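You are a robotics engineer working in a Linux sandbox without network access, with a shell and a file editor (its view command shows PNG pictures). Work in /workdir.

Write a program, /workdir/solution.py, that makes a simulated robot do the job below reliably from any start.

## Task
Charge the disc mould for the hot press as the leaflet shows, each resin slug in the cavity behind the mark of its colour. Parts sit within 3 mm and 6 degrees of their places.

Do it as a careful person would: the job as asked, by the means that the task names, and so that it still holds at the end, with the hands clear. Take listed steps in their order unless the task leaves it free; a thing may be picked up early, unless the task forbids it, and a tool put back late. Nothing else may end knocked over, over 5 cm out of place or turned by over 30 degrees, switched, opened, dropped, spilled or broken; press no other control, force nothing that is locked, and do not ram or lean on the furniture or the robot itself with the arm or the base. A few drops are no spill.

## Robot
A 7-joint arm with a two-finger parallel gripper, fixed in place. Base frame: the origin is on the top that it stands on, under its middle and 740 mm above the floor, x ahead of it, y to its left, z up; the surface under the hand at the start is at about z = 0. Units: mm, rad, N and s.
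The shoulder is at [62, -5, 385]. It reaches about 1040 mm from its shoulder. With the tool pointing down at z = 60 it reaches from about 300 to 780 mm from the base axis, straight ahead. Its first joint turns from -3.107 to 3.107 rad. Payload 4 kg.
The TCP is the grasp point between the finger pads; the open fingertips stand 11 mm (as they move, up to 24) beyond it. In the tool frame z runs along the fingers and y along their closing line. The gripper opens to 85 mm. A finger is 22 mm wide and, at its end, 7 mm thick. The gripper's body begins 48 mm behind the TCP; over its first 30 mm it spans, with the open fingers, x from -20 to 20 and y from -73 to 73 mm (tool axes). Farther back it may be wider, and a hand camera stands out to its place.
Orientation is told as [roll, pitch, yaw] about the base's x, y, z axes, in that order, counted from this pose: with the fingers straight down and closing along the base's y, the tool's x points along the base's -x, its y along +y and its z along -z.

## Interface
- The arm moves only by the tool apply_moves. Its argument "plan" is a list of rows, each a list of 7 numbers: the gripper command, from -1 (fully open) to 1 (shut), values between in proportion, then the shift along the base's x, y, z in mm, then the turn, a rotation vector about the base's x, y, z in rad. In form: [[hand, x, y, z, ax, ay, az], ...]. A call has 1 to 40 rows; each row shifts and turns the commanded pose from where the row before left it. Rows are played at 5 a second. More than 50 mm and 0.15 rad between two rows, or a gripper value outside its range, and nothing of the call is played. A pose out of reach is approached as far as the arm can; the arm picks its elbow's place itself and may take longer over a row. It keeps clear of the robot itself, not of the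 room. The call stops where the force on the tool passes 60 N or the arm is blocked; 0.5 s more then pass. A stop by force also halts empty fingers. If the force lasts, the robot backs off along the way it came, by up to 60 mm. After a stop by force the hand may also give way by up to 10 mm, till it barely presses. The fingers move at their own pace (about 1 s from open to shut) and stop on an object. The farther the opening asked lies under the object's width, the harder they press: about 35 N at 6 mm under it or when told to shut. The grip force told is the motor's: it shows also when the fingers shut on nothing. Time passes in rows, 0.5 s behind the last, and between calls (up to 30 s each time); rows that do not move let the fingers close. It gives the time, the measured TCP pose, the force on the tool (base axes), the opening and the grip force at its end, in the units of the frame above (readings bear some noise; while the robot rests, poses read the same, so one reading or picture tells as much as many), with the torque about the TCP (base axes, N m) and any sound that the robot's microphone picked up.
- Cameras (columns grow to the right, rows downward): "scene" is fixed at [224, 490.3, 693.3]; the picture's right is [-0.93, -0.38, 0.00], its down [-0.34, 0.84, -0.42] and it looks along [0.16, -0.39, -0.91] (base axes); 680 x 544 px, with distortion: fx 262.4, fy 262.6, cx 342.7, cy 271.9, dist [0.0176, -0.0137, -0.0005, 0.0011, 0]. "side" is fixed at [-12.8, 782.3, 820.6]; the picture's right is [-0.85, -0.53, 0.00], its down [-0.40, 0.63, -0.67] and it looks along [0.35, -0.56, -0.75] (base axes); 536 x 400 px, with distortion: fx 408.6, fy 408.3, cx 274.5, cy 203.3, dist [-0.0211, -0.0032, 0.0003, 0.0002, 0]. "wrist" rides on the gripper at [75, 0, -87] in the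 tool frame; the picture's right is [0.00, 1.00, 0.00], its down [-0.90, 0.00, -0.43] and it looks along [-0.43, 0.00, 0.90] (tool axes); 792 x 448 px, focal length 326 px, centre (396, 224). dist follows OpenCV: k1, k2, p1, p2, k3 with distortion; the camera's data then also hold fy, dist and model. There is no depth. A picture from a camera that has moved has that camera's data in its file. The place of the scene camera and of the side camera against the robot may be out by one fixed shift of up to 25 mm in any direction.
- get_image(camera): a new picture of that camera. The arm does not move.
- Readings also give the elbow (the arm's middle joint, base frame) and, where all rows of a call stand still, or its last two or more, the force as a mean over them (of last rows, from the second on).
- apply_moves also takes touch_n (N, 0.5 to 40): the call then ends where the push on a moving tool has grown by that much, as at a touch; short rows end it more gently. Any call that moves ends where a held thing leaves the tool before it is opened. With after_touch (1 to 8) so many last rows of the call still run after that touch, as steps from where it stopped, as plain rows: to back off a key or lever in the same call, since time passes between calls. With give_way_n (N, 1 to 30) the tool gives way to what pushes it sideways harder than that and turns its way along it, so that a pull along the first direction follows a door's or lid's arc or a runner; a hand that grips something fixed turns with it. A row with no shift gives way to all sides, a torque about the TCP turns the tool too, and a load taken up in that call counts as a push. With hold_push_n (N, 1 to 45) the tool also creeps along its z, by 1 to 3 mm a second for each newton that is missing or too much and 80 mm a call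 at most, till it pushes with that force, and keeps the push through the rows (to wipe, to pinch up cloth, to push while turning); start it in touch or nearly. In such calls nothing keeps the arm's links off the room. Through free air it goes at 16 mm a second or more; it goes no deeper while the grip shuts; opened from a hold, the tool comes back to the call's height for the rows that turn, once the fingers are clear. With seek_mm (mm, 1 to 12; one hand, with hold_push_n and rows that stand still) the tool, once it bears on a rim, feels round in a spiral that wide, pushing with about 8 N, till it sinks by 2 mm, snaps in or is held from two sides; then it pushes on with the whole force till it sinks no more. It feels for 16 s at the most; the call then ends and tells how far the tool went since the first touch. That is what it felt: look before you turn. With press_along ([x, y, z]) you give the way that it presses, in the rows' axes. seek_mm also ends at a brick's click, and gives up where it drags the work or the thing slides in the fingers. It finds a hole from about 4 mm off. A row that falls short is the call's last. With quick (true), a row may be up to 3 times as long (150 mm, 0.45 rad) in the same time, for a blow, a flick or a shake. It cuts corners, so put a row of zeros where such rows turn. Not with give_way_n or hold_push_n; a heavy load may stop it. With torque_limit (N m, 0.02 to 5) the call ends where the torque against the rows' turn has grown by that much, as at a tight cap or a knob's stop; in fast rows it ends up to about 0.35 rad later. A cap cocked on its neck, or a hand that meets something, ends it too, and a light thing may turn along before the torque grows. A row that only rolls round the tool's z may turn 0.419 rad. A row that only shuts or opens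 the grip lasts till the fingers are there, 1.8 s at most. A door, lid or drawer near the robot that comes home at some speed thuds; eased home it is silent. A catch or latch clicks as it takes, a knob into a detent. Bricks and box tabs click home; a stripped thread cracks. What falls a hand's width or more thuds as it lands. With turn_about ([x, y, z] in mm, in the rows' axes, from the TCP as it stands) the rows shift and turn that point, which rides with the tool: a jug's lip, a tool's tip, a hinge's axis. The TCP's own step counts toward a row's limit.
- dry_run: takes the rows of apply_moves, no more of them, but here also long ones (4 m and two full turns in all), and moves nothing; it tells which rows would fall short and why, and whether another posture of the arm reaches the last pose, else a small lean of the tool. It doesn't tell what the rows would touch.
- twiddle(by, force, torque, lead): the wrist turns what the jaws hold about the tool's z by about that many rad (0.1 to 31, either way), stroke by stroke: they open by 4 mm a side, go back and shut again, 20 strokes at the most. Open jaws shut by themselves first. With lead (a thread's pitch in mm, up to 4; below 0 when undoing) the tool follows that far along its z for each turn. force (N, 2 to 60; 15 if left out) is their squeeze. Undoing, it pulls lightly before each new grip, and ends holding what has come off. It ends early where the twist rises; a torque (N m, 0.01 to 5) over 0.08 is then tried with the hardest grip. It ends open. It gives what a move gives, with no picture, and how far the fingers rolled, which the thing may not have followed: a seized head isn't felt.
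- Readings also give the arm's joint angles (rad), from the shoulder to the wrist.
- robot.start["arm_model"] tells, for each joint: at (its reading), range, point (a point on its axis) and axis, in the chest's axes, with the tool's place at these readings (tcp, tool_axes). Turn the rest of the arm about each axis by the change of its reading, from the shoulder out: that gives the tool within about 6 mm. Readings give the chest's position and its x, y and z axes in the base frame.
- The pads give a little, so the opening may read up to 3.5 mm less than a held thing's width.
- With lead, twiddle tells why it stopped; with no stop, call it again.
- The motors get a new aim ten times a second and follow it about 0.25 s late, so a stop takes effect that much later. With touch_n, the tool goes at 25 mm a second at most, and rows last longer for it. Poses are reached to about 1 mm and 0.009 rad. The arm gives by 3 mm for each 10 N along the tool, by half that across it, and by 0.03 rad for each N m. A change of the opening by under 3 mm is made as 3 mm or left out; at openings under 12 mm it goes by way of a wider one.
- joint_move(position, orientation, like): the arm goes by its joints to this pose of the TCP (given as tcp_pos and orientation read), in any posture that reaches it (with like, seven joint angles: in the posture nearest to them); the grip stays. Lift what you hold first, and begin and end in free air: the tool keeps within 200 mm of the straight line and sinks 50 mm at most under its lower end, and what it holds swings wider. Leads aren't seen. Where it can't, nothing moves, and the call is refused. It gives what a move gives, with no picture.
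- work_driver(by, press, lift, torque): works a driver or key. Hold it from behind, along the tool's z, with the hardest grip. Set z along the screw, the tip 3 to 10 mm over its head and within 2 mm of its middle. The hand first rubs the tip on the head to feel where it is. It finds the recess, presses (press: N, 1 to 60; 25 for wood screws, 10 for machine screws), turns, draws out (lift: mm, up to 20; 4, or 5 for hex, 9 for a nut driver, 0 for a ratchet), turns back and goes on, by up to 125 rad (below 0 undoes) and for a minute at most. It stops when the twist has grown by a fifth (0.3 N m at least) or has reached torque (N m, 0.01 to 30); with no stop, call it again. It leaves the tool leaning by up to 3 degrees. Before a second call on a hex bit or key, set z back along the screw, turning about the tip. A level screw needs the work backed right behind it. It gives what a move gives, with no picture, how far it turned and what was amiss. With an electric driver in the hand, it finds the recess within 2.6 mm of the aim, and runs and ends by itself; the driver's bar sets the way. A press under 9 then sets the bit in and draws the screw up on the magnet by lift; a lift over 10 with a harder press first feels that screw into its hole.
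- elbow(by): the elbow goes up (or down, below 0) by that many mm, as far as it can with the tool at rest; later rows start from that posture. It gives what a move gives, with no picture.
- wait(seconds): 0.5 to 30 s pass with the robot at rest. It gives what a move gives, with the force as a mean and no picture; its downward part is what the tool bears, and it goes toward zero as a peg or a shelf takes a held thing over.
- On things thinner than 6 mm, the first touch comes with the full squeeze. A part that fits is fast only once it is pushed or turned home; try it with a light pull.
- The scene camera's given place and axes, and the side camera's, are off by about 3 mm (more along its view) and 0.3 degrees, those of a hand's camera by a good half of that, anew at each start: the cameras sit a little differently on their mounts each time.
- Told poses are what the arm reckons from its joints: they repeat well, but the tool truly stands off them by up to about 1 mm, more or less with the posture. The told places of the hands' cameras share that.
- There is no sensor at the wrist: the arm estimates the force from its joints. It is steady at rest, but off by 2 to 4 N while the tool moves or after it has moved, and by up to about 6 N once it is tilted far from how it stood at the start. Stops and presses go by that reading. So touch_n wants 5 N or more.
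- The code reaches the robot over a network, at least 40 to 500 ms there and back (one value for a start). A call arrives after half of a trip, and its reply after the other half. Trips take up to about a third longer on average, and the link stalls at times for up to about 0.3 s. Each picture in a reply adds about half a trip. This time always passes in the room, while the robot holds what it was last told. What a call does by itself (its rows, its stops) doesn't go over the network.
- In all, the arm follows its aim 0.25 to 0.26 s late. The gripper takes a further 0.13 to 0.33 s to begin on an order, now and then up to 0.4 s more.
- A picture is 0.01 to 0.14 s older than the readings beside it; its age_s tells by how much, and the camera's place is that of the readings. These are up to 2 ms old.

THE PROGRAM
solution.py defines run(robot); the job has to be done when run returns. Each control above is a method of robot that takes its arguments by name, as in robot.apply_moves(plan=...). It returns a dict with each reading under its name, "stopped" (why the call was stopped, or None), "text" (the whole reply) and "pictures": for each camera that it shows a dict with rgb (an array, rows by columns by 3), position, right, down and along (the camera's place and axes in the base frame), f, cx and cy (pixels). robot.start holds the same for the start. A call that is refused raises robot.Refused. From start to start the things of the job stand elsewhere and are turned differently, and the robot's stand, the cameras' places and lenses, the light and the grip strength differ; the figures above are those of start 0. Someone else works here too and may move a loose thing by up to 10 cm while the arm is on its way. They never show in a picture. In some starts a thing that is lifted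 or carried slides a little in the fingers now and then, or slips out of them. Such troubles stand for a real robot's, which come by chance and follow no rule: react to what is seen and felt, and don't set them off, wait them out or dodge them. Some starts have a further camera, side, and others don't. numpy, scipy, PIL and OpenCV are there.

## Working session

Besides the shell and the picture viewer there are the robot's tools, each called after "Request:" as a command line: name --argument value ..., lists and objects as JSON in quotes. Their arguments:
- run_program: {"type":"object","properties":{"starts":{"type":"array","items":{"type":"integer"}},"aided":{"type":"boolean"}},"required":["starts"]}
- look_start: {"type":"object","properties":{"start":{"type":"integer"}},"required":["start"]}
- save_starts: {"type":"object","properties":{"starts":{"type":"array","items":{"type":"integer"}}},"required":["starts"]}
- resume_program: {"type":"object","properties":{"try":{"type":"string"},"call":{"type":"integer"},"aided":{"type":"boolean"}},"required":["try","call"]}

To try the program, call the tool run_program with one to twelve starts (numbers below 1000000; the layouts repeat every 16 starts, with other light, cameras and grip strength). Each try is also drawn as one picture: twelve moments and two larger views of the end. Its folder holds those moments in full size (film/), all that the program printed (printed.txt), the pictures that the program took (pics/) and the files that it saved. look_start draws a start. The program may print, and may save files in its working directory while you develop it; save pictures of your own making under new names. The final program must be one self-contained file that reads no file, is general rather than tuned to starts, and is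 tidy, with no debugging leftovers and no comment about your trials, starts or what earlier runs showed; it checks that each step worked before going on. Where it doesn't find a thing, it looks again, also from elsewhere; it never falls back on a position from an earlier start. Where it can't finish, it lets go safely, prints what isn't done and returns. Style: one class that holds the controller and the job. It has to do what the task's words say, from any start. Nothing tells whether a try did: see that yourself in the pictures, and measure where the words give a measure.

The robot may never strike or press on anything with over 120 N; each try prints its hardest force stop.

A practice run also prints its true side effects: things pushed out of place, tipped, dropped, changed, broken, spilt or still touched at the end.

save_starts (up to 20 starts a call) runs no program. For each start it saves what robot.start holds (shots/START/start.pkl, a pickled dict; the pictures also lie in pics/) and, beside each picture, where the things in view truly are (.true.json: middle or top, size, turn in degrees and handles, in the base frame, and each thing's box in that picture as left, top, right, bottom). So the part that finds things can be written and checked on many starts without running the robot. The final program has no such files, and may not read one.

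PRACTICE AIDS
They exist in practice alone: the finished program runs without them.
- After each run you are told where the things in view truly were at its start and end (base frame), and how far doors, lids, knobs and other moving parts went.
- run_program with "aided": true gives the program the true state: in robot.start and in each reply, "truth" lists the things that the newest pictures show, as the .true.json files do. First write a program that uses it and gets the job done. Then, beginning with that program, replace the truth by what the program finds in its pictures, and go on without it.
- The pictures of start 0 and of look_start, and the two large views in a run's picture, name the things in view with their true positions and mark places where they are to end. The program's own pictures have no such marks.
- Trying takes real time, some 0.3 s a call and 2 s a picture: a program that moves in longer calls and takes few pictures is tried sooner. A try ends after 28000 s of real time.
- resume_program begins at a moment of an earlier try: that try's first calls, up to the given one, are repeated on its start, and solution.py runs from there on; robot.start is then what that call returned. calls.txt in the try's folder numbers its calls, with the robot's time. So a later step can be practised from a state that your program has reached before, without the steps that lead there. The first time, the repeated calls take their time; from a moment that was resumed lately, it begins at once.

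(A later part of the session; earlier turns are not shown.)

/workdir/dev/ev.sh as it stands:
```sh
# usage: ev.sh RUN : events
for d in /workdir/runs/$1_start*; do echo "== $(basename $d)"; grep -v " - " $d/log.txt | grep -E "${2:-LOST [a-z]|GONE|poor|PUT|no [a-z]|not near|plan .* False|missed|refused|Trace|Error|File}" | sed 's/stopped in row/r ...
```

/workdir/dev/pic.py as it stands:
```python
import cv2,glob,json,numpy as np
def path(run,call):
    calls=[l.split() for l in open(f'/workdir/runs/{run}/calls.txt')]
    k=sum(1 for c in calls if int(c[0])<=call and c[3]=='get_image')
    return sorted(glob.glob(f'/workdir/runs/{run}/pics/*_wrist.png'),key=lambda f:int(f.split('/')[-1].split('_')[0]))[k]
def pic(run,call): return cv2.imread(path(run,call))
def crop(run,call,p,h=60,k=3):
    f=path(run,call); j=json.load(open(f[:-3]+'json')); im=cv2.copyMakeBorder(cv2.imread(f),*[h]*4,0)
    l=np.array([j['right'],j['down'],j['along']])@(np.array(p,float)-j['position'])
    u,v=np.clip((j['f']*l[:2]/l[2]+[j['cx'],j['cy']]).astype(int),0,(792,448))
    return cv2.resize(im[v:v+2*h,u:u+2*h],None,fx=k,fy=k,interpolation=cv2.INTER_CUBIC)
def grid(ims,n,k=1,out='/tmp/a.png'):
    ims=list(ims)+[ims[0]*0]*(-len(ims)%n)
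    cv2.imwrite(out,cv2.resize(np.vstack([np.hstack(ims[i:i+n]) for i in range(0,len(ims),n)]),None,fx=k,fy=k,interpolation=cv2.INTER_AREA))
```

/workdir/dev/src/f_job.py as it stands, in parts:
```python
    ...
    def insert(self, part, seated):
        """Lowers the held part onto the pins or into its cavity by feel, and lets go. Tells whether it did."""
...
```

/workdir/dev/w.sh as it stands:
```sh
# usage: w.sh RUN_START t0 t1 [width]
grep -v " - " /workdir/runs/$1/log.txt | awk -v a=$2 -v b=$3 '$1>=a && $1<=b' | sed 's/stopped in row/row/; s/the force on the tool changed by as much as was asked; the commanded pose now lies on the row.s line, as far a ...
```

Request:
run_program --starts '[59,56,58,60]' --aided true

```text
start 59: the program ran to its end; ended at 198 s after 118 calls; force stops 0; side effects: none; picture: runs/016_start59/film.png
truly, at the start (base frame, mm): mould bolster middle [330.0, 50.0, 46.0], turned -90.0 degrees; brass liner plate middle [232.0, -227.0, 21.0], turned -80.0 degrees; cavity block middle [318.0, -212.0, 33.0], turned -80.0 degrees; pressure plate middle [404.0, -197.0, 25.0], turned -80.0 degrees; yellow resin slug middle [309.0, 297.0, 16.0], turned -90.0 degrees; mould punch middle [406.0, 446.0, 23.0], turned 144.0 degrees; black resin slug middle [307.0, 456.0, 16.0], turned 129.0 degrees; mould punch middle [381.0, 363.0, 23.0], turned -90.0 degrees; green resin slug middle [309.0, 231.0, 16.0], turned -90.0 degrees; mould punch middle [381.0, 297.0, 23.0], turned -90.0 degrees; blue resin slug middle [317.0, 385.0, 16.0], turned -160.0 degrees; mould punch middle [208.0, 399.0, 15.0], turned -142.0 degrees; disc mould leaflet middle [582.0, -4.0, 133.0], turned -91.0 degrees; charge board middle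 [345.0, 330.0, 4.0], turned -90.0 degrees
truly, at the end (base frame, mm): mould bolster middle [330.0, 50.0, 46.0], turned -90.0 degrees; brass liner plate middle [264.0, -212.0, 16.0], turned -80.0 degrees; cavity block middle [318.0, -212.0, 33.0], turned -80.0 degrees; pressure plate middle [404.0, -197.0, 25.0], turned -80.0 degrees; yellow resin slug middle [309.0, 297.0, 16.0], turned -90.0 degrees; mould punch middle [406.0, 446.0, 23.0], turned 144.0 degrees; black resin slug middle [307.0, 456.0, 16.0], turned 129.0 degrees; mould punch middle [381.0, 363.0, 23.0], turned -90.0 degrees; green resin slug middle [309.0, 231.0, 16.0], turned -90.0 degrees; mould punch middle [381.0, 297.0, 23.0], turned -90.0 degrees; blue resin slug middle [317.0, 385.0, 16.0], turned -160.0 degrees; mould punch middle [208.0, 399.0, 15.0], turned -142.0 degrees; plate board middle [318.0, -212.0, 10.0], turned -80.0 degrees
Stopped: a brass liner could not be put in its place. Not in place: brass liner, cavity block, slug, slug, slug, slug, punch, punch, punch, punch, pressure plate
clock 198.4 calls 118 cpu 82

start 56: the program ran to its end; ended at 214 s after 154 calls; force stops 0; side effects: none; picture: runs/016_start56/film.png
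truly, at the start (base frame, mm): mould bolster middle [280.0, 200.0, 46.0], turned -90.0 degrees; brass liner plate middle [186.0, -70.0, 21.0], turned -96.0 degrees; cavity block middle [272.0, -79.0, 33.0], turned -96.0 degrees; pressure plate middle [359.0, -88.0, 25.0], turned -96.0 degrees; yellow resin slug middle [259.0, 447.0, 16.0], turned -90.0 degrees; mould punch middle [354.0, 630.0, 15.0], turned 36.0 degrees; black resin slug middle [260.0, 630.0, 8.0], turned 151.0 degrees; mould punch middle [331.0, 513.0, 23.0], turned -90.0 degrees; green resin slug middle [259.0, 381.0, 16.0], turned -90.0 degrees; mould punch middle [331.0, 447.0, 23.0], turned -90.0 degrees; blue resin slug middle [249.0, 505.0, 16.0], turned -123.0 degrees; mould punch middle [511.0, 512.0, 15.0], turned 19.0 degrees; disc mould leaflet middle [526.0, 165.0, 133.0], turned -91.0 degrees; plate board middle [272.0, -79.0, 10.0], turned -96.0 degrees
truly, at the end (base frame, mm): mould bolster middle [280.0, 200.0, 46.0], turned -90.0 degrees; brass liner plate middle [207.0, 204.0, 11.0], turned 90.0 degrees; cavity block middle [272.0, -79.0, 33.0], turned -96.0 degrees; pressure plate middle [359.0, -88.0, 25.0], turned -96.0 degrees; yellow resin slug middle [259.0, 447.0, 16.0], turned -90.0 degrees; mould punch middle [354.0, 630.0, 15.0], turned 36.0 degrees; black resin slug middle [260.0, 630.0, 8.0], turned 151.0 degrees; mould punch middle [331.0, 513.0, 23.0], turned -90.0 degrees; green resin slug middle [259.0, 381.0, 16.0], turned -90.0 degrees; mould punch middle [331.0, 447.0, 23.0], turned -90.0 degrees; blue resin slug middle [249.0, 505.0, 16.0], turned -123.0 degrees; mould punch middle [511.0, 512.0, 15.0], turned 19.0 degrees; disc mould leaflet middle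 [526.0, 165.0, 133.0], turned -91.0 degrees; plate board middle [272.0, -79.0, 10.0], turned -96.0 degrees; charge board middle [295.0, 480.0, 4.0], turned -90.0 degrees
Stopped: a brass liner could not be put in its place. Not in place: brass liner, cavity block, slug, slug, slug, slug, punch, punch, punch, punch, pressure plate
clock 214.3 calls 154 cpu 53

start 58: the program ran to its end; ended at 884 s after 611 calls; force stops 0; side effects: none; picture: runs/016_start58/film.png
truly, at the start (base frame, mm): mould bolster middle [280.0, 200.0, 46.0], turned -90.0 degrees; brass liner plate middle [200.0, -62.0, 21.0], turned -88.0 degrees; cavity block middle [287.0, -58.0, 33.0], turned -88.0 degrees; pressure plate middle [374.0, -55.0, 25.0], turned -88.0 degrees; yellow resin slug middle [259.0, 447.0, 16.0], turned -90.0 degrees; mould punch middle [365.0, 629.0, 15.0], turned -126.0 degrees; black resin slug middle [261.0, 618.0, 13.0], turned 127.0 degrees; mould punch middle [352.0, 500.0, 23.0], turned -146.0 degrees; green resin slug middle [259.0, 381.0, 16.0], turned -90.0 degrees; mould punch middle [331.0, 447.0, 23.0], turned -90.0 degrees; blue resin slug middle [261.0, 526.0, 16.0], turned 77.0 degrees; mould punch middle [331.0, 381.0, 23.0], turned -90.0 degrees; charge board middle [295.0, 480.0, 4.0], turned -90.0 degrees
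truly, at the end (base frame, mm): mould bolster middle [280.0, 200.0, 46.0], turned -90.0 degrees; brass liner plate middle [280.0, 200.0, 20.0], turned 90.0 degrees; cavity block middle [280.0, 201.0, 34.0], turned 90.0 degrees; pressure plate middle [280.0, 201.0, 72.0], turned 90.0 degrees; yellow resin slug middle [280.0, 261.0, 29.0], turned -72.0 degrees; mould punch middle [280.0, 141.0, 52.0], turned -124.0 degrees; black resin slug middle [280.0, 221.0, 29.0], turned 19.0 degrees; mould punch middle [280.0, 181.0, 52.0], turned -132.0 degrees; green resin slug middle [280.0, 181.0, 29.0], turned -123.0 degrees; mould punch middle [280.0, 261.0, 52.0], turned -71.0 degrees; blue resin slug middle [280.0, 141.0, 29.0], turned 102.0 degrees; mould punch middle [280.0, 220.0, 52.0], turned -84.0 degrees; disc mould leaflet middle [531.0, 180.0, 133.0], turned -91.0 degrees; plate board middle [288.0, -58.0, 10.0], turned -88.0 degrees; charge board middle [295.0, 480.0, 4.0], turned -90.0 degrees
The mould is charged.
clock 884.0 calls 611 cpu 100

start 60: the program ran to its end; ended at 365 s after 232 calls; force stops 0; side effects: none; picture: runs/016_start60/film.png
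truly, at the start (base frame, mm): mould bolster middle [280.0, 100.0, 46.0], turned -90.0 degrees; brass liner plate middle [171.0, -174.0, 21.0], turned -83.0 degrees; cavity block middle [258.0, -164.0, 33.0], turned -83.0 degrees; pressure plate middle [344.0, -153.0, 25.0], turned -83.0 degrees; yellow resin slug middle [259.0, 347.0, 16.0], turned -90.0 degrees; mould punch middle [320.0, 506.0, 23.0], turned 67.0 degrees; black resin slug middle [259.0, 479.0, 16.0], turned -90.0 degrees; mould punch middle [349.0, 408.0, 23.0], turned 86.0 degrees; green resin slug middle [259.0, 281.0, 16.0], turned -90.0 degrees; mould punch middle [331.0, 347.0, 23.0], turned -90.0 degrees; blue resin slug middle [259.0, 413.0, 16.0], turned -90.0 degrees; mould punch middle [261.0, 569.0, 15.0], turned -71.0 degrees; charge board middle [295.0, 380.0, 4.0], turned -90.0 degrees
truly, at the end (base frame, mm): mould bolster middle [280.0, 100.0, 46.0], turned -90.0 degrees; brass liner plate middle [280.0, 101.0, 20.0], turned 90.0 degrees; cavity block middle [191.0, 117.0, 13.0], turned 91.0 degrees; pressure plate middle [345.0, -157.0, 25.0], turned -83.0 degrees; yellow resin slug middle [259.0, 347.0, 16.0], turned -90.0 degrees; mould punch middle [320.0, 506.0, 23.0], turned 67.0 degrees; black resin slug middle [259.0, 479.0, 16.0], turned -90.0 degrees; mould punch middle [349.0, 408.0, 23.0], turned 86.0 degrees; green resin slug middle [259.0, 281.0, 16.0], turned -90.0 degrees; mould punch middle [331.0, 347.0, 23.0], turned -90.0 degrees; blue resin slug middle [259.0, 413.0, 16.0], turned -90.0 degrees; mould punch middle [261.0, 569.0, 15.0], turned -71.0 degrees; disc mould leaflet middle [527.0, 136.0, 133.0], turned -91.0 degrees; plate board middle [258.0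, -165.0, 10.0], turned -83.0 degrees; charge board middle [295.0, 380.0, 4.0], turned -90.0 degrees
Stopped: a cavity block could not be put in its place. Not in place: cavity block, slug, slug, slug, slug, punch, punch, punch, punch, pressure plate
clock 365.3 calls 232 cpu 78
```

```bash
cd /workdir; sh dev/w.sh 016_start59 100 300 150 | grep -v "searched \["; echo; sh dev/w.sh 016_start56 85 300 150 | grep -v "searched \["; echo;  sh dev/w.sh 016_start60 85 400 150 | grep -v "searched \["; sh dev/ev.sh 016 "FAKE|LOST [a-z].*@|tamped|seated\? .*False" | grep -A12 start58
```

```text
 105.3 #55 FAKE drop
 105.3 #55 stopped fake drop [264.7 -224.7 150.1] [2.10 -0.30 -1.00]
 105.3 #55 LOST liner@[257.9 -210.7 138.2] y116.7 t0.6 0.000
 113.5 #63 searched liner@[264.4 -212.4 16.5] y99.8 t18.6
 113.5 #63 located liner@[264.4 -212.4 16.5] y99.8 t18.6 | err [0.36 -0.43 0.53] tilt 17
 113.5 #64 plan liner True 21.1 T[26.2 0.000 14.3] tilt -16 [-0.74 269.7 35.3 0.17 0.22 -0.66] [0.39 292.0 34.3 -0.26 0.10 1.19]
 113.5 #65 plan liner True 8.56 T[-46.7 0.000 13.4] tilt -8 [-1.03 455.0 34.4 0.051 0.13 -0.37] [0.48 304.8 33.4 -0.12 0.064 1.09]
 113.5 #66 plan liner True 7.75 T[-16.7 0.000 13.4] tilt -8 [-1.04 325.0 34.4 0.049 0.13 -0.36] [0.39 292.2 33.4 -0.13 0.053 1.18]
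 113.5 #67 plan liner True 16.8 T[-15.0 0.000 20.1] tilt -0 [-1.19 264.9 21.1 -0.000 0.000 -0.21] [0.24 278.4 40.1 -0.000 -0.000 1.33]
 113.5 #67 no plan liner@[264.4 -212.4 16.5] y99.8 t18.6
 133.0 #73 located liner@[264.5 -212.4 16.3] y99.8 t18.5 | err [0.49 -0.35 0.27] tilt 17
 133.0 #74 plan liner True 21.0 T[26.2 0.000 14.3] tilt -16 [-0.74 269.7 35.3 0.17 0.22 -0.66] [0.39 292.0 34.3 -0.26 0.10 1.19]
 133.0 #75 plan liner True 8.56 T[-46.7 0.000 13.4] tilt -8 [-1.03 454.9 34.4 0.051 0.13 -0.37] [0.48 304.8 33.4 -0.12 0.064 1.09]
 133.0 #76 plan liner True 7.75 T[-16.7 0.000 13.4] tilt -8 [-1.04 325.0 34.4 0.050 0.13 -0.36] [0.39 292.2 33.4 -0.13 0.053 1.18]
 133.0 #77 plan liner True 16.8 T[-15.0 0.000 20.1] tilt -0 [-1.19 264.8 21.1 -0.000 0.000 -0.21] [0.24 278.4 40.1 -0.000 -0.000 1.33]
 133.0 #77 no plan liner@[264.5 -212.4 16.3] y99.8 t18.5
 146.8 #83 located liner@[264.5 -212.4 16.5] y99.8 t18.7 | err [0.54 -0.42 0.52] tilt 17
 146.8 #84 plan liner True 20.9 T[26.2 0.000 14.3] tilt -16 [-0.74 269.8 35.3 0.17 0.22 -0.66] [0.39 292.0 34.3 -0.26 0.10 1.19]
 146.8 #85 plan liner True 8.56 T[-46.7 0.000 13.4] tilt -8 [-1.03 455.0 34.4 0.051 0.13 -0.37] [0.48 304.8 33.4 -0.12 0.064 1.09]
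 146.8 #86 plan liner True 7.75 T[-16.7 0.000 13.4] tilt -8 [-1.04 325.1 34.4 0.050 0.13 -0.36] [0.39 292.2 33.4 -0.13 0.053 1.18]
 146.8 #87 plan liner True 16.8 T[-15.0 0.000 20.1] tilt -0 [-1.19 265.0 21.1 -0.000 0.000 -0.21] [0.24 278.4 40.1 -0.000 -0.000 1.33]
 146.8 #87 no plan liner@[264.5 -212.4 16.5] y99.8 t18.7
 160.4 #93 located liner@[264.4 -212.5 16.6] y99.8 t18.8 | err [0.42 -0.49 0.65] tilt 17
 160.4 #94 plan liner True 21.0 T[26.2 0.000 14.3] tilt -16 [-0.74 269.8 35.3 0.17 0.22 -0.66] [0.39 292.0 34.3 -0.26 0.10 1.19]
 160.4 #95 plan liner True 8.56 T[-46.7 0.000 13.4] tilt -8 [-1.03 455.0 34.4 0.051 0.13 -0.37] [0.48 304.8 33.4 -0.12 0.064 1.09]
 160.4 #96 plan liner True 7.75 T[-16.7 0.000 13.4] tilt -8 [-1.04 325.1 34.4 0.049 0.13 -0.36] [0.39 292.2 33.4 -0.13 0.053 1.18]
 160.4 #97 plan liner True 16.8 T[-15.0 0.000 20.1] tilt -0 [-1.19 264.9 21.1 -0.000 0.000 -0.21] [0.24 278.4 40.1 -0.000 -0.000 1.33]
 160.4 #97 no plan liner@[264.4 -212.5 16.6] y99.8 t18.8
 174.3 #103 located liner@[264.5 -212.6 16.8] y99.8 t18.8 | err [0.48 -0.61 0.81] tilt 17
 174.3 #104 plan liner True 21.0 T[26.2 0.000 14.3] tilt -16 [-0.74 269.9 35.3 0.17 0.22 -0.66] [0.39 292.0 34.3 -0.26 0.10 1.19]
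 174.3 #105 plan liner True 8.56 T[-46.7 0.000 13.4] tilt -8 [-1.03 455.1 34.4 0.051 0.13 -0.37] [0.48 304.8 33.4 -0.12 0.064 1.09]
 174.3 #106 plan liner True 7.75 T[-16.7 0.000 13.4] tilt -8 [-1.04 325.2 34.4 0.050 0.13 -0.36] [0.39 292.2 33.4 -0.13 0.053 1.18]
 174.3 #107 plan liner True 16.8 T[-15.0 0.000 20.1] tilt -0 [-1.19 265.1 21.1 -0.000 0.000 -0.21] [0.24 278.4 40.1 -0.000 -0.000 1.33]
 174.3 #107 no plan liner@[264.5 -212.6 16.8] y99.8 t18.8
 188.1 #113 located liner@[264.4 -212.4 16.8] y99.8 t18.7 | err [0.45 -0.43 0.79] tilt 17
 188.1 #114 plan liner True 21.0 T[26.2 0.000 14.3] tilt -16 [-0.74 269.7 35.3 0.17 0.22 -0.66] [0.39 292.0 34.3 -0.26 0.10 1.19]
 188.1 #115 plan liner True 8.56 T[-46.7 0.000 13.4] tilt -8 [-1.03 455.0 34.4 0.051 0.13 -0.37] [0.48 304.8 33.4 -0.12 0.064 1.09]
 188.1 #116 plan liner True 7.75 T[-16.7 0.000 13.4] tilt -8 [-1.04 325.0 34.4 0.049 0.13 -0.36] [0.39 292.2 33.4 -0.13 0.053 1.18]
 188.1 #117 plan liner True 16.8 T[-15.0 0.000 20.1] tilt -0 [-1.19 264.9 21.1 -0.000 0.000 -0.21] [0.24 278.4 40.1 -0.000 -0.000 1.33]
 188.1 #117 no plan liner@[264.4 -212.4 16.8] y99.8 t18.7

  88.9 #50 approach liner@[185.8 -68.8 20.9] y84.2 t1.4 0.95
  91.3 #53 approach liner@[185.8 -68.6 20.6] y84.3 t1.8 0.96
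  96.2 #56 gripped 50.0 39.9 [-0.15 0.47 0.077 -0.007 -0.001 -0.001] [0.90 1.60 1.90]
 100.3 #60 in hand liner@[179.0 -124.2 105.9] y84.4 t0.5 [-0.57 0.086 0.12 -0.004 -0.002 0.002] 0.94 | err [-0.013 1.78 -1.07] tilt 2
 106.6 #62 set down liner@[180.0 -124.4 21.0] y84.4 t0.8 [0.41 -0.17 -1.19 0.013 0.000 0.002]
 116.8 #71 located liner@[179.7 -126.0 21.7] y84.7 t2.0 | err [-0.26 -0.038 0.68] tilt 0
 116.8 #72 plan liner True 10.8 T[-48.8 0.000 14.3] tilt -16 [-1.21 275.7 36.0 0.15 0.24 -0.44] [0.99 399.9 34.3 -0.15 0.23 0.58]
 122.2 #76 approach liner@[179.9 -125.3 20.5] y84.6 t0.5 0.97
 124.5 #79 approach liner@[180.0 -125.4 20.7] y84.6 t0.3 0.96
 129.4 #82 gripped 50.0 40.0 [-0.40 0.17 -0.24 -0.001 -0.002 0.004] [-1.60 0.60 0.80]
 142.8 #87 in hand liner@[210.2 192.4 129.3] y-90.1 t0.2 [0.12 0.58 -0.34 0.001 -0.004 0.000] 0.94 | err [0.17 -1.56 0.27] tilt 0
 142.8 #87 mould [-0.15 -0.82 -0.000 -0.000 0.000 -0.005] [[99.3] 115] bolster@[279.9 199.0 19.0] y-90.3 t0.0
 142.8 #87 align [69.9 6.57 -27.5 0.002 0.001 -0.004] [0.10 1.10 -1.40]
 145.7 #90 in hand liner@[279.7 200.1 101.4] y-90.1 t0.2 [0.42 0.040 -0.29 -0.001 0.006 0.001] 0.92 | err [-0.29 -0.88 -0.57] tilt 0
 145.7 #90 align [0.39 -1.03 0.10 -0.003 0.002 -0.003] [-0.90 0.80 -0.30]
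 147.7 #93 in hand liner@[279.9 198.6 101.2] y-90.1 t0.3 [-0.062 -0.046 0.26 -0.001 0.000 0.000] 0.90 | err [-0.14 -0.41 -0.81] tilt 0
 147.7 #93 align [0.24 0.51 0.32 -0.004 0.003 -0.003] [-0.70 0.30 0.10]
 152.7 #97 FAKE mouth drop 5.95
 152.7 #97 LOST liner@[274.2 198.0 99.9] y-90.6 t0.2 0.000
 162.1 #105 mould [-0.069 0.78 -0.001 0.000 0.000 0.006] [[378.9] 407] bolster@[279.8 199.8 19.0] y-90.0 t0.0
 162.1 #105 seated? liner@[279.2 200.0 20.8] y-89.7 t0.8 [-0.65 0.15 0.83 0.013 0.004 0.005] 0.18 [0.40 0.42 0.46]
 162.1 #105 searched liner@[209.2 204.4 -0.68] y90.4 t4.5
 173.6 #111 located liner@[207.1 203.5 11.3] y90.1 t24.8 | err [0.12 -0.51 0.26] tilt 157
 173.6 #112 plan liner True 8.36 T[-30.0 0.000 12.1] tilt -0 [1.14 355.2 32.1 -0.000 0.000 0.43] [0.81 318.0 32.1 -0.000 -0.000 0.76]
 173.6 #113 plan liner True 17.7 T[-32.9 0.000 21.4] tilt -8 [1.24 295.7 22.4 -0.046 0.13 0.34] [0.90 352.6 41.4 -0.087 0.11 0.67]
 173.6 #113 no plan liner@[207.1 203.5 11.3] y90.1 t24.8
 181.3 #119 located liner@[207.0 203.7 10.9] y90.1 t24.8 | err [0.046 -0.33 -0.069] tilt 157
 181.3 #120 plan liner True 8.27 T[-30.0 0.000 12.1] tilt -0 [1.15 355.4 32.1 -0.000 0.000 0.43] [0.81 318.0 32.1 -0.000 -0.000 0.76]
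 181.3 #121 plan liner True 17.7 T[-32.9 0.000 21.4] tilt -8 [1.24 295.8 22.4 -0.046 0.13 0.34] [0.90 352.6 41.4 -0.087 0.11 0.67]
 181.3 #121 no plan liner@[207.0 203.7 10.9] y90.1 t24.8
 188.5 #127 located liner@[207.1 203.4 11.2] y90.1 t25.0 | err [0.088 -0.61 0.21] tilt 157
 188.5 #128 plan liner True 8.41 T[-30.0 0.000 12.1] tilt -0 [1.14 355.2 32.1 -0.000 0.000 0.43] [0.81 318.0 32.1 -0.000 -0.000 0.76]
 188.5 #129 plan liner True 17.7 T[-32.9 0.000 21.4] tilt -8 [1.24 295.6 22.4 -0.046 0.13 0.34] [0.90 352.6 41.4 -0.087 0.11 0.67]
 188.5 #129 no plan liner@[207.1 203.4 11.2] y90.1 t25.0
 195.8 #135 located liner@[207.1 203.4 10.7] y90.1 t24.7 | err [0.15 -0.57 -0.33] tilt 157
 195.8 #136 plan liner True 8.39 T[-30.0 0.000 12.1] tilt -0 [1.14 355.2 32.1 -0.000 0.000 0.43] [0.81 318.0 32.1 -0.000 -0.000 0.76]
 195.8 #137 plan liner True 17.7 T[-32.9 0.000 21.4] tilt -8 [1.24 295.6 22.4 -0.046 0.13 0.34] [0.90 352.6 41.4 -0.087 0.11 0.67]
 195.8 #137 no plan liner@[207.1 203.4 10.7] y90.1 t24.7
 202.7 #143 located liner@[207.1 203.5 11.3] y90.1 t24.9 | err [0.066 -0.51 0.30] tilt 157
 202.7 #144 plan liner True 8.36 T[-30.0 0.000 12.1] tilt -0 [1.14 355.2 32.1 -0.000 0.000 0.43] [0.81 318.0 32.1 -0.000 -0.000 0.76]
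 202.7 #145 plan liner True 17.7 T[-32.9 0.000 21.4] tilt -8 [1.24 295.7 22.4 -0.046 0.13 0.34] [0.90 352.6 41.4 -0.087 0.11 0.67]
 202.7 #145 no plan liner@[207.1 203.5 11.3] y90.1 t24.9
 210.0 #151 located liner@[207.1 203.6 11.5] y90.0 t25.1 | err [0.081 -0.36 0.50] tilt 157
 210.0 #152 plan liner True 8.29 T[-30.0 0.000 12.1] tilt -0 [1.14 355.4 32.1 -0.000 0.000 0.43] [0.81 318.0 32.1 -0.000 -0.000 0.76]
 210.0 #153 plan liner True 17.7 T[-32.9 0.000 21.4] tilt -8 [1.24 295.9 22.4 -0.046 0.13 0.33] [0.90 352.6 41.4 -0.087 0.11 0.67]
 210.0 #153 no plan liner@[207.1 203.6 11.5] y90.0 t25.1

  89.6 #40 located liner@[171.3 -173.6 21.7] y96.8 t1.7 | err [0.31 0.41 0.70] tilt 0
  89.6 #41 plan liner True 8.61 T[-18.8 0.000 14.3] tilt -16 [-1.18 301.4 36.0 0.10 0.26 -0.27] [0.75 300.4 34.3 -0.20 0.19 0.82]
  95.2 #45 approach liner@[171.6 -173.8 21.7] y96.8 t1.4 0.96
  98.3 #48 approach liner@[171.6 -173.8 21.5] y96.8 t0.6 0.95
 103.9 #51 gripped 49.9 26.3 [-0.22 -0.41 0.080 -0.005 0.000 -0.003] [0.90 0.000 0.10]
 115.9 #55 in hand liner@[209.6 122.6 128.5] y-89.7 t0.2 [0.55 0.41 0.21 -0.003 0.000 -0.001] 0.89 | err [0.60 -0.38 -0.48] tilt 1
 115.9 #55 mould [-0.14 -0.29 -0.000 0.000 0.000 -0.004] [[66.5] 72] bolster@[280.2 100.1 19.0] y-90.2 t0.0
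 115.9 #55 align [70.8 -22.5 -26.9 -0.003 0.003 -0.009] [0.40 -0.70 -1.50]
 119.7 #58 in hand liner@[280.9 99.7 102.2] y-90.3 t0.6 [-0.29 0.29 -0.36 -0.006 -0.001 0.004] 0.94 | err [0.86 -0.34 0.24] tilt 1
 119.7 #58 align [-0.57 0.37 -0.47 0.004 0.010 0.001] [0.20 -0.70 -1.70]
 126.2 #62 FAKE mouth drop 2.93
 126.2 #62 LOST liner@[282.5 101.4 99.6] y-90.3 t0.1 0.000
 137.9 #70 mould [0.016 0.19 -0.000 -0.000 -0.000 0.004] [[387.2] 420] bolster@[280.2 100.3 19.0] y-90.0 t0.0
 137.9 #70 seated? liner@[280.0 100.9 20.7] y-90.0 t1.3 [-0.20 0.63 0.71 -0.002 -0.022 0.000] 0.95 [0.86 0.70 0.30]
 146.0 #76 located block@[257.9 -163.1 33.9] y96.8 t0.5 | err [-0.082 0.90 0.93] tilt 0
 146.0 #77 plan block True 2.54 T[-0.95 0.000 16.3] tilt -16 [-0.87 326.6 50.2 0.15 0.24 -0.58] [0.70 288.5 50.3 -0.21 0.18 0.87]
 152.4 #81 approach block@[258.1 -163.7 34.1] y96.8 t0.3 0.98
 155.4 #84 approach block@[258.0 -163.6 34.0] y96.8 t0.3 0.97
 161.1 #87 gripped 49.9 26.6 [0.25 0.065 -0.019 -0.002 -0.001 -0.002] [1.20 -1.00 -0.20]
 170.4 #91 FAKE drop
 170.4 #91 stopped fake drop [293.0 -27.1 152.1] [0.50 -0.10 -0.60]
 170.4 #91 LOST block@[292.7 -27.3 135.8] y162.9 t2.3 0.000
 179.7 #99 searched block@[286.4 -27.4 28.5] y4.4 t17.2
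 179.7 #99 located block@[286.4 -27.4 28.5] y4.4 t17.2 | err [0.43 0.61 0.52] tilt 17
 179.7 #100 plan block True 4.84 T[-1.67 0.000 16.7] tilt -24 [-0.074 299.6 48.7 -0.063 0.41 0.15] [0.80 316.7 50.7 -0.29 0.30 0.77]
 179.7 #101 plan block True 4.94 T[-15.3 0.000 15.4] tilt -8 [0.30 289.5 49.4 0.031 0.14 -0.23] [0.62 271.3 49.4 -0.11 0.082 0.95]
 179.7 #102 plan block False 15.2 T[57.7 0.000 16.7] tilt -32 [-0.29 353.0 44.3 0.047 0.62 0.46] [-0.085 278.6 48.7 -0.090 0.55 0.16]
 196.2 #106 approach block@[287.3 -28.0 29.3] y4.2 t15.8 0.90
 199.2 #109 approach block@[287.1 -27.8 29.2] y4.3 t17.1 0.92
 205.0 #112 gripped 49.9 26.6 [0.37 -0.013 -0.23 -0.006 -0.001 0.000] [0.50 0.30 -0.10]
 209.8 #116 in hand block@[221.0 -32.1 83.4] y4.5 t31.0 [9.42 0.081 35.5 -0.007 -0.54 0.001] 0.81 | err [0.99 -0.11 1.41] tilt 31
 209.8 #116 no route
 215.9 #117 stopped row 22: TOUCH [174.3 -36.2 50.0] [1.10 -1.50 -2.80]
 215.9 #117 set down block@[220.8 -32.4 -1.50] y4.5 t30.9 [8.96 0.58 -2.29 -0.040 0.54 0.002]
 226.4 #126 located block@[230.7 -31.0 27.6] y1.9 t14.4 | err [0.67 -0.019 0.63] tilt 15
 226.4 #127 plan block True 5.46 T[-1.67 0.000 16.7] tilt -24 [-0.33 314.8 43.9 0.074 0.47 0.42] [0.80 316.7 50.7 -0.29 0.30 0.77]
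 232.2 #131 approach block@[230.9 -31.4 28.2] y1.9 t14.3 0.87
 235.2 #134 approach block@[230.6 -31.4 27.7] y1.9 t14.0 0.87
 240.9 #137 gripped 49.9 26.6 [0.42 -0.40 0.048 -0.001 0.004 -0.004] [0.80 -2.40 0.80]
 246.4 #140 FAKE drop
 246.4 #140 stopped fake drop [232.8 -35.4 100.6] [0.80 -0.30 -0.50]
 246.4 #140 LOST block@[230.7 -31.0 84.3] y1.9 t14.0 0.000
 255.6 #148 searched block@[227.3 -31.5 27.9] y2.6 t14.2
 255.6 #148 located block@[227.3 -31.5 27.9] y2.6 t14.2 | err [1.31 0.50 0.89] tilt 14
 255.6 #149 plan block True 6.18 T[-0.95 0.000 16.3] tilt -16 [-0.40 270.3 43.7 0.11 0.33 0.48] [0.70 288.5 50.3 -0.21 0.18 0.87]
 271.4 #153 approach block@[227.7 -32.0 28.8] y2.5 t13.9 0.86
 274.4 #156 approach block@[227.5 -31.9 28.3] y2.6 t14.1 0.86
 279.8 #159 gripped 49.9 27.0 [-0.26 -0.73 0.003 -0.001 -0.000 0.002] [0.30 -0.20 -0.90]
 289.6 #163 FAKE drop
 289.6 #163 stopped fake drop [228.7 105.4 156.4] [1.40 -0.90 0.40]
 289.6 #163 LOST block@[227.1 105.4 140.0] y72.6 t3.0 0.000
 299.5 #171 searched block@[191.5 117.1 13.7] y91.0 t0.2
 299.5 #171 located block@[191.5 117.1 13.7] y91.0 t0.2 | err [0.47 0.11 0.73] tilt 0
 299.5 #172 plan block True 7.41 T[-30.9 0.000 16.3] tilt -16 [1.19 347.5 29.3 -0.11 0.26 0.39] [0.78 308.7 50.3 -0.20 0.20 0.79]
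 299.5 #173 dry would fall short: row 8 (row 8: the arm would meet the robot's body; short by 41.0 mm and 0.0 rad; another posture of the arm reaches 
 299.5 #174 dry would fall short: row 7 (row 7: the arm would meet the robot's body; short by 36.0 mm and 0.0 rad; another posture of the arm reaches 
 299.5 #175 plan block True 5.28 T[-15.9 0.000 16.3] tilt -16 [0.88 283.3 50.3 -0.18 0.21 0.70] [0.74 298.4 50.3 -0.21 0.19 0.83]
 299.5 #176 plan block True 3.56 T[-0.34 0.000 15.4] tilt -8 [0.59 290.3 49.4 -0.12 0.076 0.99] [0.58 262.8 49.4 -0.12 0.076 0.99]
 299.5 #176 no plan block@[191.5 117.1 13.7] y91.0 t0.2
 319.2 #182 located block@[191.4 117.0 13.4] y90.9 t0.6 | err [0.45 0.045 0.40] tilt 0
 319.2 #183 plan block True 7.41 T[-30.9 0.000 16.3] tilt -16 [1.19 347.5 29.3 -0.11 0.26 0.39] [0.78 308.7 50.3 -0.20 0.20 0.79]
 319.2 #184 dry would fall short: row 8 (row 8: the arm would meet the robot's body; short by 40.0 mm and 0.0 rad; another posture of the arm reaches 
 319.2 #185 dry would fall short: row 7 (row 7: the arm would meet the robot's body; short by 35.0 mm and 0.0 rad; another posture of the arm reaches 
 319.2 #186 plan block True 5.28 T[-15.9 0.000 16.3] tilt -16 [0.88 283.3 50.3 -0.18 0.21 0.70] [0.74 298.4 50.3 -0.21 0.19 0.83]
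 319.2 #187 plan block True 3.56 T[-0.34 0.000 15.4] tilt -8 [0.59 290.2 49.4 -0.12 0.076 0.99] [0.58 262.8 49.4 -0.12 0.076 0.99]
 319.2 #187 no plan block@[191.4 117.0 13.4] y90.9 t0.6
 328.9 #193 located block@[191.6 117.2 13.5] y91.0 t0.6 | err [0.56 0.19 0.50] tilt 0
 328.9 #194 plan block True 7.47 T[-30.9 0.000 16.3] tilt -16 [1.19 347.6 29.3 -0.11 0.26 0.39] [0.78 308.7 50.3 -0.20 0.20 0.79]
 328.9 #195 dry would fall short: row 8 (row 8: the arm would meet the robot's body; short by 40.0 mm and 0.0 rad; another posture of the arm reaches 
 328.9 #196 dry would fall short: row 7 (row 7: the arm would meet the robot's body; short by 35.0 mm and 0.0 rad; another posture of the arm reaches 
 328.9 #197 plan block True 5.28 T[-15.9 0.000 16.3] tilt -16 [0.88 283.4 50.3 -0.18 0.21 0.70] [0.74 298.4 50.3 -0.21 0.19 0.83]
 328.9 #198 plan block True 3.56 T[-0.34 0.000 15.4] tilt -8 [0.59 290.4 49.4 -0.12 0.076 1.00] [0.58 262.8 49.4 -0.12 0.076 0.99]
 328.9 #198 no plan block@[191.6 117.2 13.5] y91.0 t0.6
 339.1 #204 located block@[191.2 117.0 13.2] y90.9 t0.5 | err [0.23 -0.010 0.18] tilt 0
 339.1 #205 plan block True 7.41 T[-30.9 0.000 16.3] tilt -16 [1.19 347.4 29.3 -0.11 0.26 0.39] [0.78 308.7 50.3 -0.20 0.20 0.79]
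 339.1 #206 dry would fall short: row 7 (row 7: the arm would meet the robot's body; short by 40.0 mm and 0.0 rad; another posture of the arm reaches 
 339.1 #207 dry would fall short: row 7 (row 7: the arm would meet the robot's body; short by 35.0 mm and 0.0 rad; another posture of the arm reaches 
 339.1 #208 plan block True 5.28 T[-15.9 0.000 16.3] tilt -16 [0.88 283.1 50.3 -0.18 0.21 0.70] [0.74 298.4 50.3 -0.21 0.19 0.83]
 339.1 #209 plan block True 3.56 T[-0.34 0.000 15.4] tilt -8 [0.59 290.0 49.4 -0.12 0.076 0.99] [0.58 262.8 49.4 -0.12 0.076 0.99]
 339.1 #209 no plan block@[191.2 117.0 13.2] y90.9 t0.5
 349.6 #215 located block@[191.6 116.9 13.8] y90.9 t0.5 | err [0.56 -0.068 0.78] tilt 0
 349.6 #216 plan block True 7.41 T[-30.9 0.000 16.3] tilt -16 [1.19 347.5 29.3 -0.11 0.26 0.39] [0.78 308.7 50.3 -0.20 0.20 0.79]
 349.6 #217 dry would fall short: row 8 (row 8: the arm would meet the robot's body; short by 40.0 mm and 0.0 rad; another posture of the arm reaches 
 349.6 #218 dry would fall short: row 7 (row 7: the arm would meet the robot's body; short by 36.0 mm and 0.0 rad; another posture of the arm reaches 
 349.6 #219 plan block True 5.28 T[-15.9 0.000 16.3] tilt -16 [0.88 283.3 50.3 -0.18 0.21 0.70] [0.74 298.4 50.3 -0.21 0.19 0.83]
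 349.6 #220 plan block True 3.56 T[-0.34 0.000 15.4] tilt -8 [0.59 290.2 49.4 -0.12 0.076 1.00] [0.58 262.8 49.4 -0.12 0.076 0.99]
 349.6 #220 no plan block@[191.6 116.9 13.8] y90.9 t0.5
 359.4 #226 located block@[191.6 117.2 14.0] y91.0 t0.4 | err [0.55 0.22 0.96] tilt 0
 359.4 #227 plan block True 7.47 T[-30.9 0.000 16.3] tilt -16 [1.19 347.7 29.3 -0.11 0.26 0.39] [0.78 308.7 50.3 -0.20 0.20 0.79]
 359.4 #228 dry would fall short: row 8 (row 8: the arm would meet the robot's body; short by 40.0 mm and 0.0 rad; another posture of the arm reaches 
 359.4 #229 dry would fall short: row 7 (row 7: the arm would meet the robot's body; short by 35.0 mm and 0.0 rad; another posture of the arm reaches 
 359.4 #230 plan block True 5.28 T[-15.9 0.000 16.3] tilt -16 [0.88 283.4 50.3 -0.18 0.21 0.70] [0.74 298.4 50.3 -0.21 0.19 0.83]
 359.4 #231 plan block True 3.56 T[-0.34 0.000 15.4] tilt -8 [0.59 290.4 49.4 -0.12 0.076 0.99] [0.58 262.8 49.4 -0.12 0.076 0.99]
 359.4 #231 no plan block@[191.6 117.2 14.0] y91.0 t0.4
== 016_start58
 151.4 #91 FAKE drop
 151.4 #91 LOST liner@[202.7 -116.0 105.7] y92.4 t5.1 0.000
 182.6 #111 LOST liner@[202.9 -117.3 80.9] y92.2 t0.6 33.1
 221.5 #134 FAKE drop
 221.5 #134 LOST liner@[226.4 -97.2 135.5] y110.7 t1.6 0.000
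 261.2 #157 FAKE drop
 261.2 #157 LOST liner@[255.1 -80.3 132.5] y130.8 t1.1 0.000
 376.9 #230 FAKE mouth drop 5.09
 376.9 #230 LOST block@[278.6 197.0 115.7] y-89.8 t0.6 31.7
 858.6 #591 FAKE mouth drop 5.68
== 016_start59
 105.3 #55 FAKE drop
```

```bash
cd /workdir; python - <<'EOF'
import sys; sys.path.insert(0,'dev')
from pic import *
ims=[]
for r in ('016_start59','016_start56','016_start60'):
    fs=sorted(glob.glob(f'runs/{r}/pics/*_wrist.png'),key=lambda f:int(f.split('/')[-1].split('_')[0]))
    ims+=[cv2.imread(f) for f in fs[-2:]]
grid(ims,2,0.8)
EOF
```

```text
(no output)
```

View /tmp/a.png

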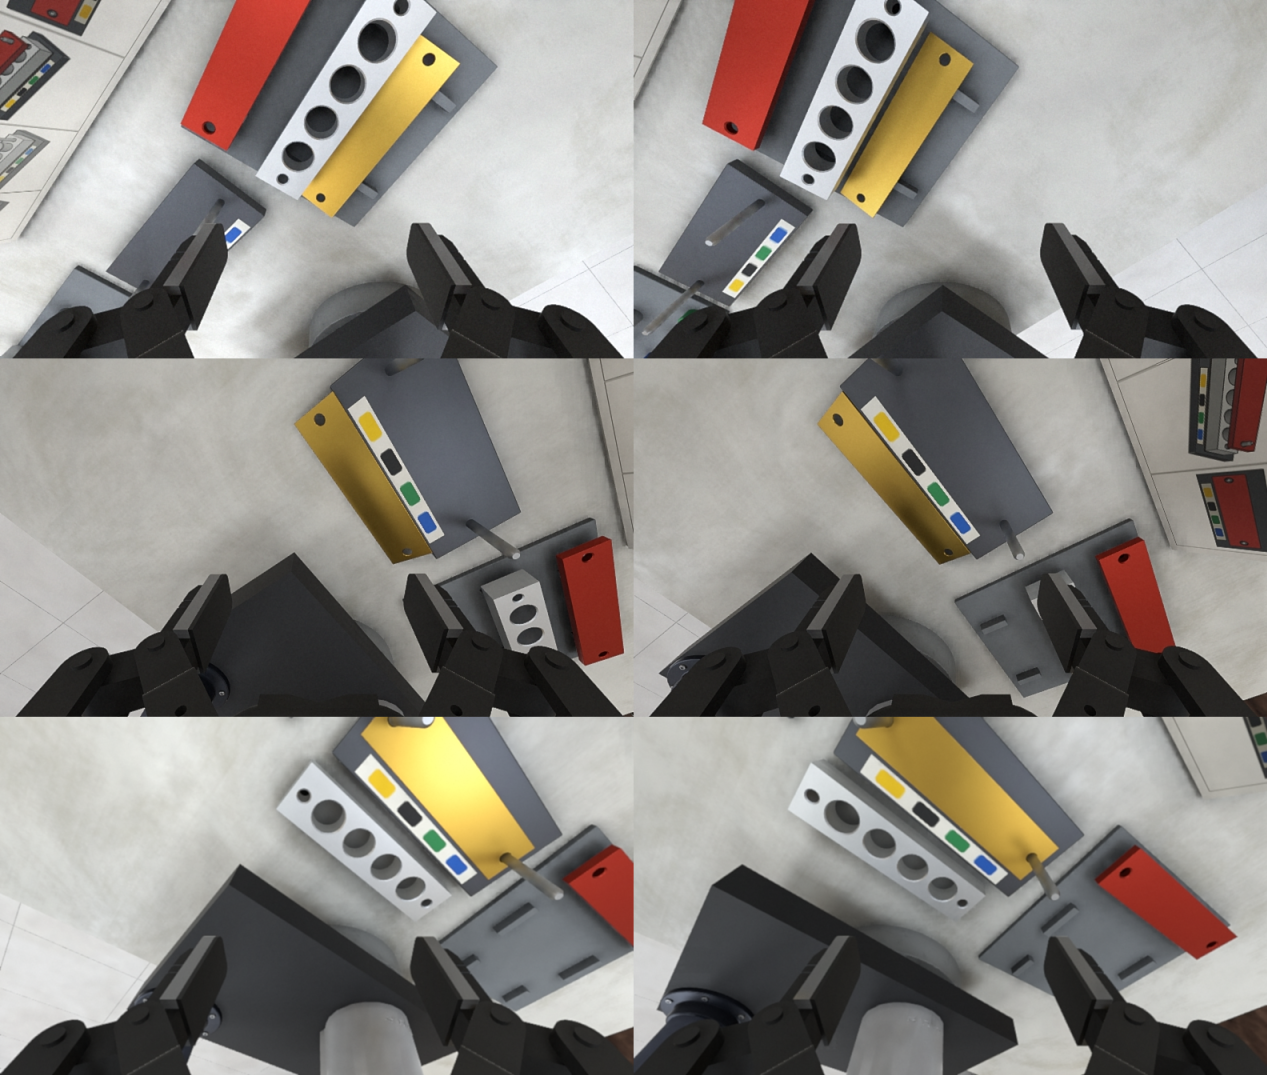

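```bash
cd /workdir; sh dev/w.sh 016_start58 140 400 135 | grep -v "searched \[" | grep -E "LOST|located|plan|gripped|seated|lowered|set down|PUT"; sh dev/w.sh 016_start58 855 900 135 | grep -v "searched \["
```

```text
 145.3 #88 gripped 49.9 20.3 [0.31 -0.45 0.071 -0.002 0.002 -0.000] [0.60 -0.70 3.00]
 151.4 #91 LOST liner@[202.7 -116.0 105.7] y92.4 t5.1 0.000
 161.1 #99 located liner@[203.0 -117.4 21.9] y92.2 t2.0 | err [0.98 0.65 0.88] tilt 0
 161.1 #100 plan liner True 10.5 T[-33.8 0.000 14.3] tilt -16 [-1.05 273.2 36.2 0.16 0.23 -0.48] [0.97 387.9 34.3 -0.16 0.23 0.60]
 181.2 #110 gripped 49.9 20.9 [0.42 -0.15 0.069 0.002 0.003 0.003] [1.90 -0.90 1.80]
 182.6 #111 LOST liner@[202.9 -117.3 80.9] y92.2 t0.6 33.1
 192.6 #119 located liner@[203.7 -117.4 22.5] y92.4 t2.1 | err [0.71 0.58 1.48] tilt 1
 192.6 #120 plan liner True 10.5 T[-6.12 0.000 14.7] tilt -24 [-1.06 282.8 37.3 0.21 0.35 -0.46] [0.99 398.6 34.7 -0.23 0.35 0.59]
 214.0 #130 gripped 49.9 20.8 [-0.12 -0.058 -0.15 -0.001 -0.001 0.001] [1.50 -0.30 2.00]
 221.5 #134 LOST liner@[226.4 -97.2 135.5] y110.7 t1.6 0.000
 231.2 #142 located liner@[219.9 -108.7 22.2] y109.2 t1.8 | err [0.89 0.33 1.23] tilt 0
 231.2 #143 plan liner True 32.2 T[37.3 0.000 18.2] tilt -24 [-0.83 266.1 40.5 0.19 0.37 -0.40] [0.92 363.2 38.2 -0.25 0.33 0.65]
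 253.5 #153 gripped 49.9 21.1 [-0.41 0.27 -0.14 -0.003 -0.003 0.001] [0.50 0.70 1.20]
 261.2 #157 LOST liner@[255.1 -80.3 132.5] y130.8 t1.1 0.000
 270.4 #165 located liner@[207.4 -112.7 21.2] y104.5 t6.3 | err [0.39 0.29 0.18] tilt 6
 284.2 #171 located liner@[207.5 -112.6 21.3] y104.5 t6.3 | err [0.53 0.42 0.31] tilt 6
 284.2 #172 plan liner True 13.3 T[-6.12 0.000 14.7] tilt -24 [-0.89 268.4 36.6 0.14 0.28 -0.42] [0.99 398.6 34.7 -0.23 0.35 0.59]
 297.4 #182 gripped 49.9 20.6 [-0.52 -0.54 0.31 0.001 0.003 -0.003] [0.000 -1.30 1.80]
 321.5 #192 lowered 9.73 [-0.007 -0.070 9.96 0.019 -0.020 0.000] [1.60 0.000 -0.10] [0.040 0.30 0.11]
 332.9 #201 seated? liner@[280.4 200.3 20.5] y-90.1 t1.5 [0.034 0.18 0.49 0.001 -0.025 -0.003] 0.95 [0.89 0.73 0.33]
 340.5 #207 located block@[288.2 -58.0 33.5] y92.3 t0.3 | err [1.15 -0.031 0.52] tilt 0
 340.5 #208 plan block True 2.72 T[-0.95 0.000 16.3] tilt -16 [-0.55 274.1 49.8 0.23 0.16 -0.98] [0.92 361.3 50.3 -0.17 0.22 0.66]
 354.6 #218 gripped 49.9 21.0 [0.27 0.079 -0.23 -0.002 0.003 -0.002] [-0.40 -1.80 2.50]
 376.9 #230 LOST block@[278.6 197.0 115.7] y-89.8 t0.6 31.7
 387.3 #238 seated? block@[280.8 200.2 35.1] y-90.0 t0.2 [0.33 0.19 1.15 0.003 0.001 -0.001] 0.14 [0.89 0.81 0.67]
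 858.6 #591 FAKE mouth drop 5.68
 858.6 #591 lowered 0.000 [2.04 6.16 31.8 0.005 0.004 0.004] [0.90 -0.90 0.60] [0.19 0.11 0.000]
 863.2 #596 in hand plate@[210.5 207.4 127.6] y-90.4 t0.6 [-0.049 0.14 6.52 0.003 -0.006 0.002] 0.99 | err [0.54 0.40 0.58] tilt 1
 863.2 #596 mould [0.45 -0.10 -0.000 0.000 0.000 -0.001] [[61.0] 63] bolster@[280.5 200.3 19.0] y-90.0 t0.0
 863.2 #596 align [69.9 -7.28 -21.8 0.010 0.001 0.006] [1.40 -0.90 -1.50]
 866.2 #599 in hand plate@[280.1 200.2 105.9] y-89.8 t0.1 [0.16 0.020 0.16 0.001 0.001 -0.001] 0.94 | err [0.092 0.23 -0.057] tilt 0
 866.2 #599 align [0.40 0.094 -0.23 0.000 -0.003 -0.004] [-1.20 -0.80 -1.90]
 870.4 #601 lowered 0.000 [-0.20 0.41 -0.27 -0.005 0.003 -0.002] [-1.20 -2.20 6.20] [0.20 0.030 0.24]
 882.3 #610 mould [0.083 -0.14 -0.000 -0.000 -0.000 0.003] [[232.0] 337] bolster@[280.6 200.2 19.0] y-89.9 t0.0
 882.3 #610 seated? plate@[280.5 200.8 72.0] y-90.0 t0.6 [-0.12 0.62 -0.021 0.000 -0.010 -0.003] 0.93 [0.84 0.26 0.21]
```

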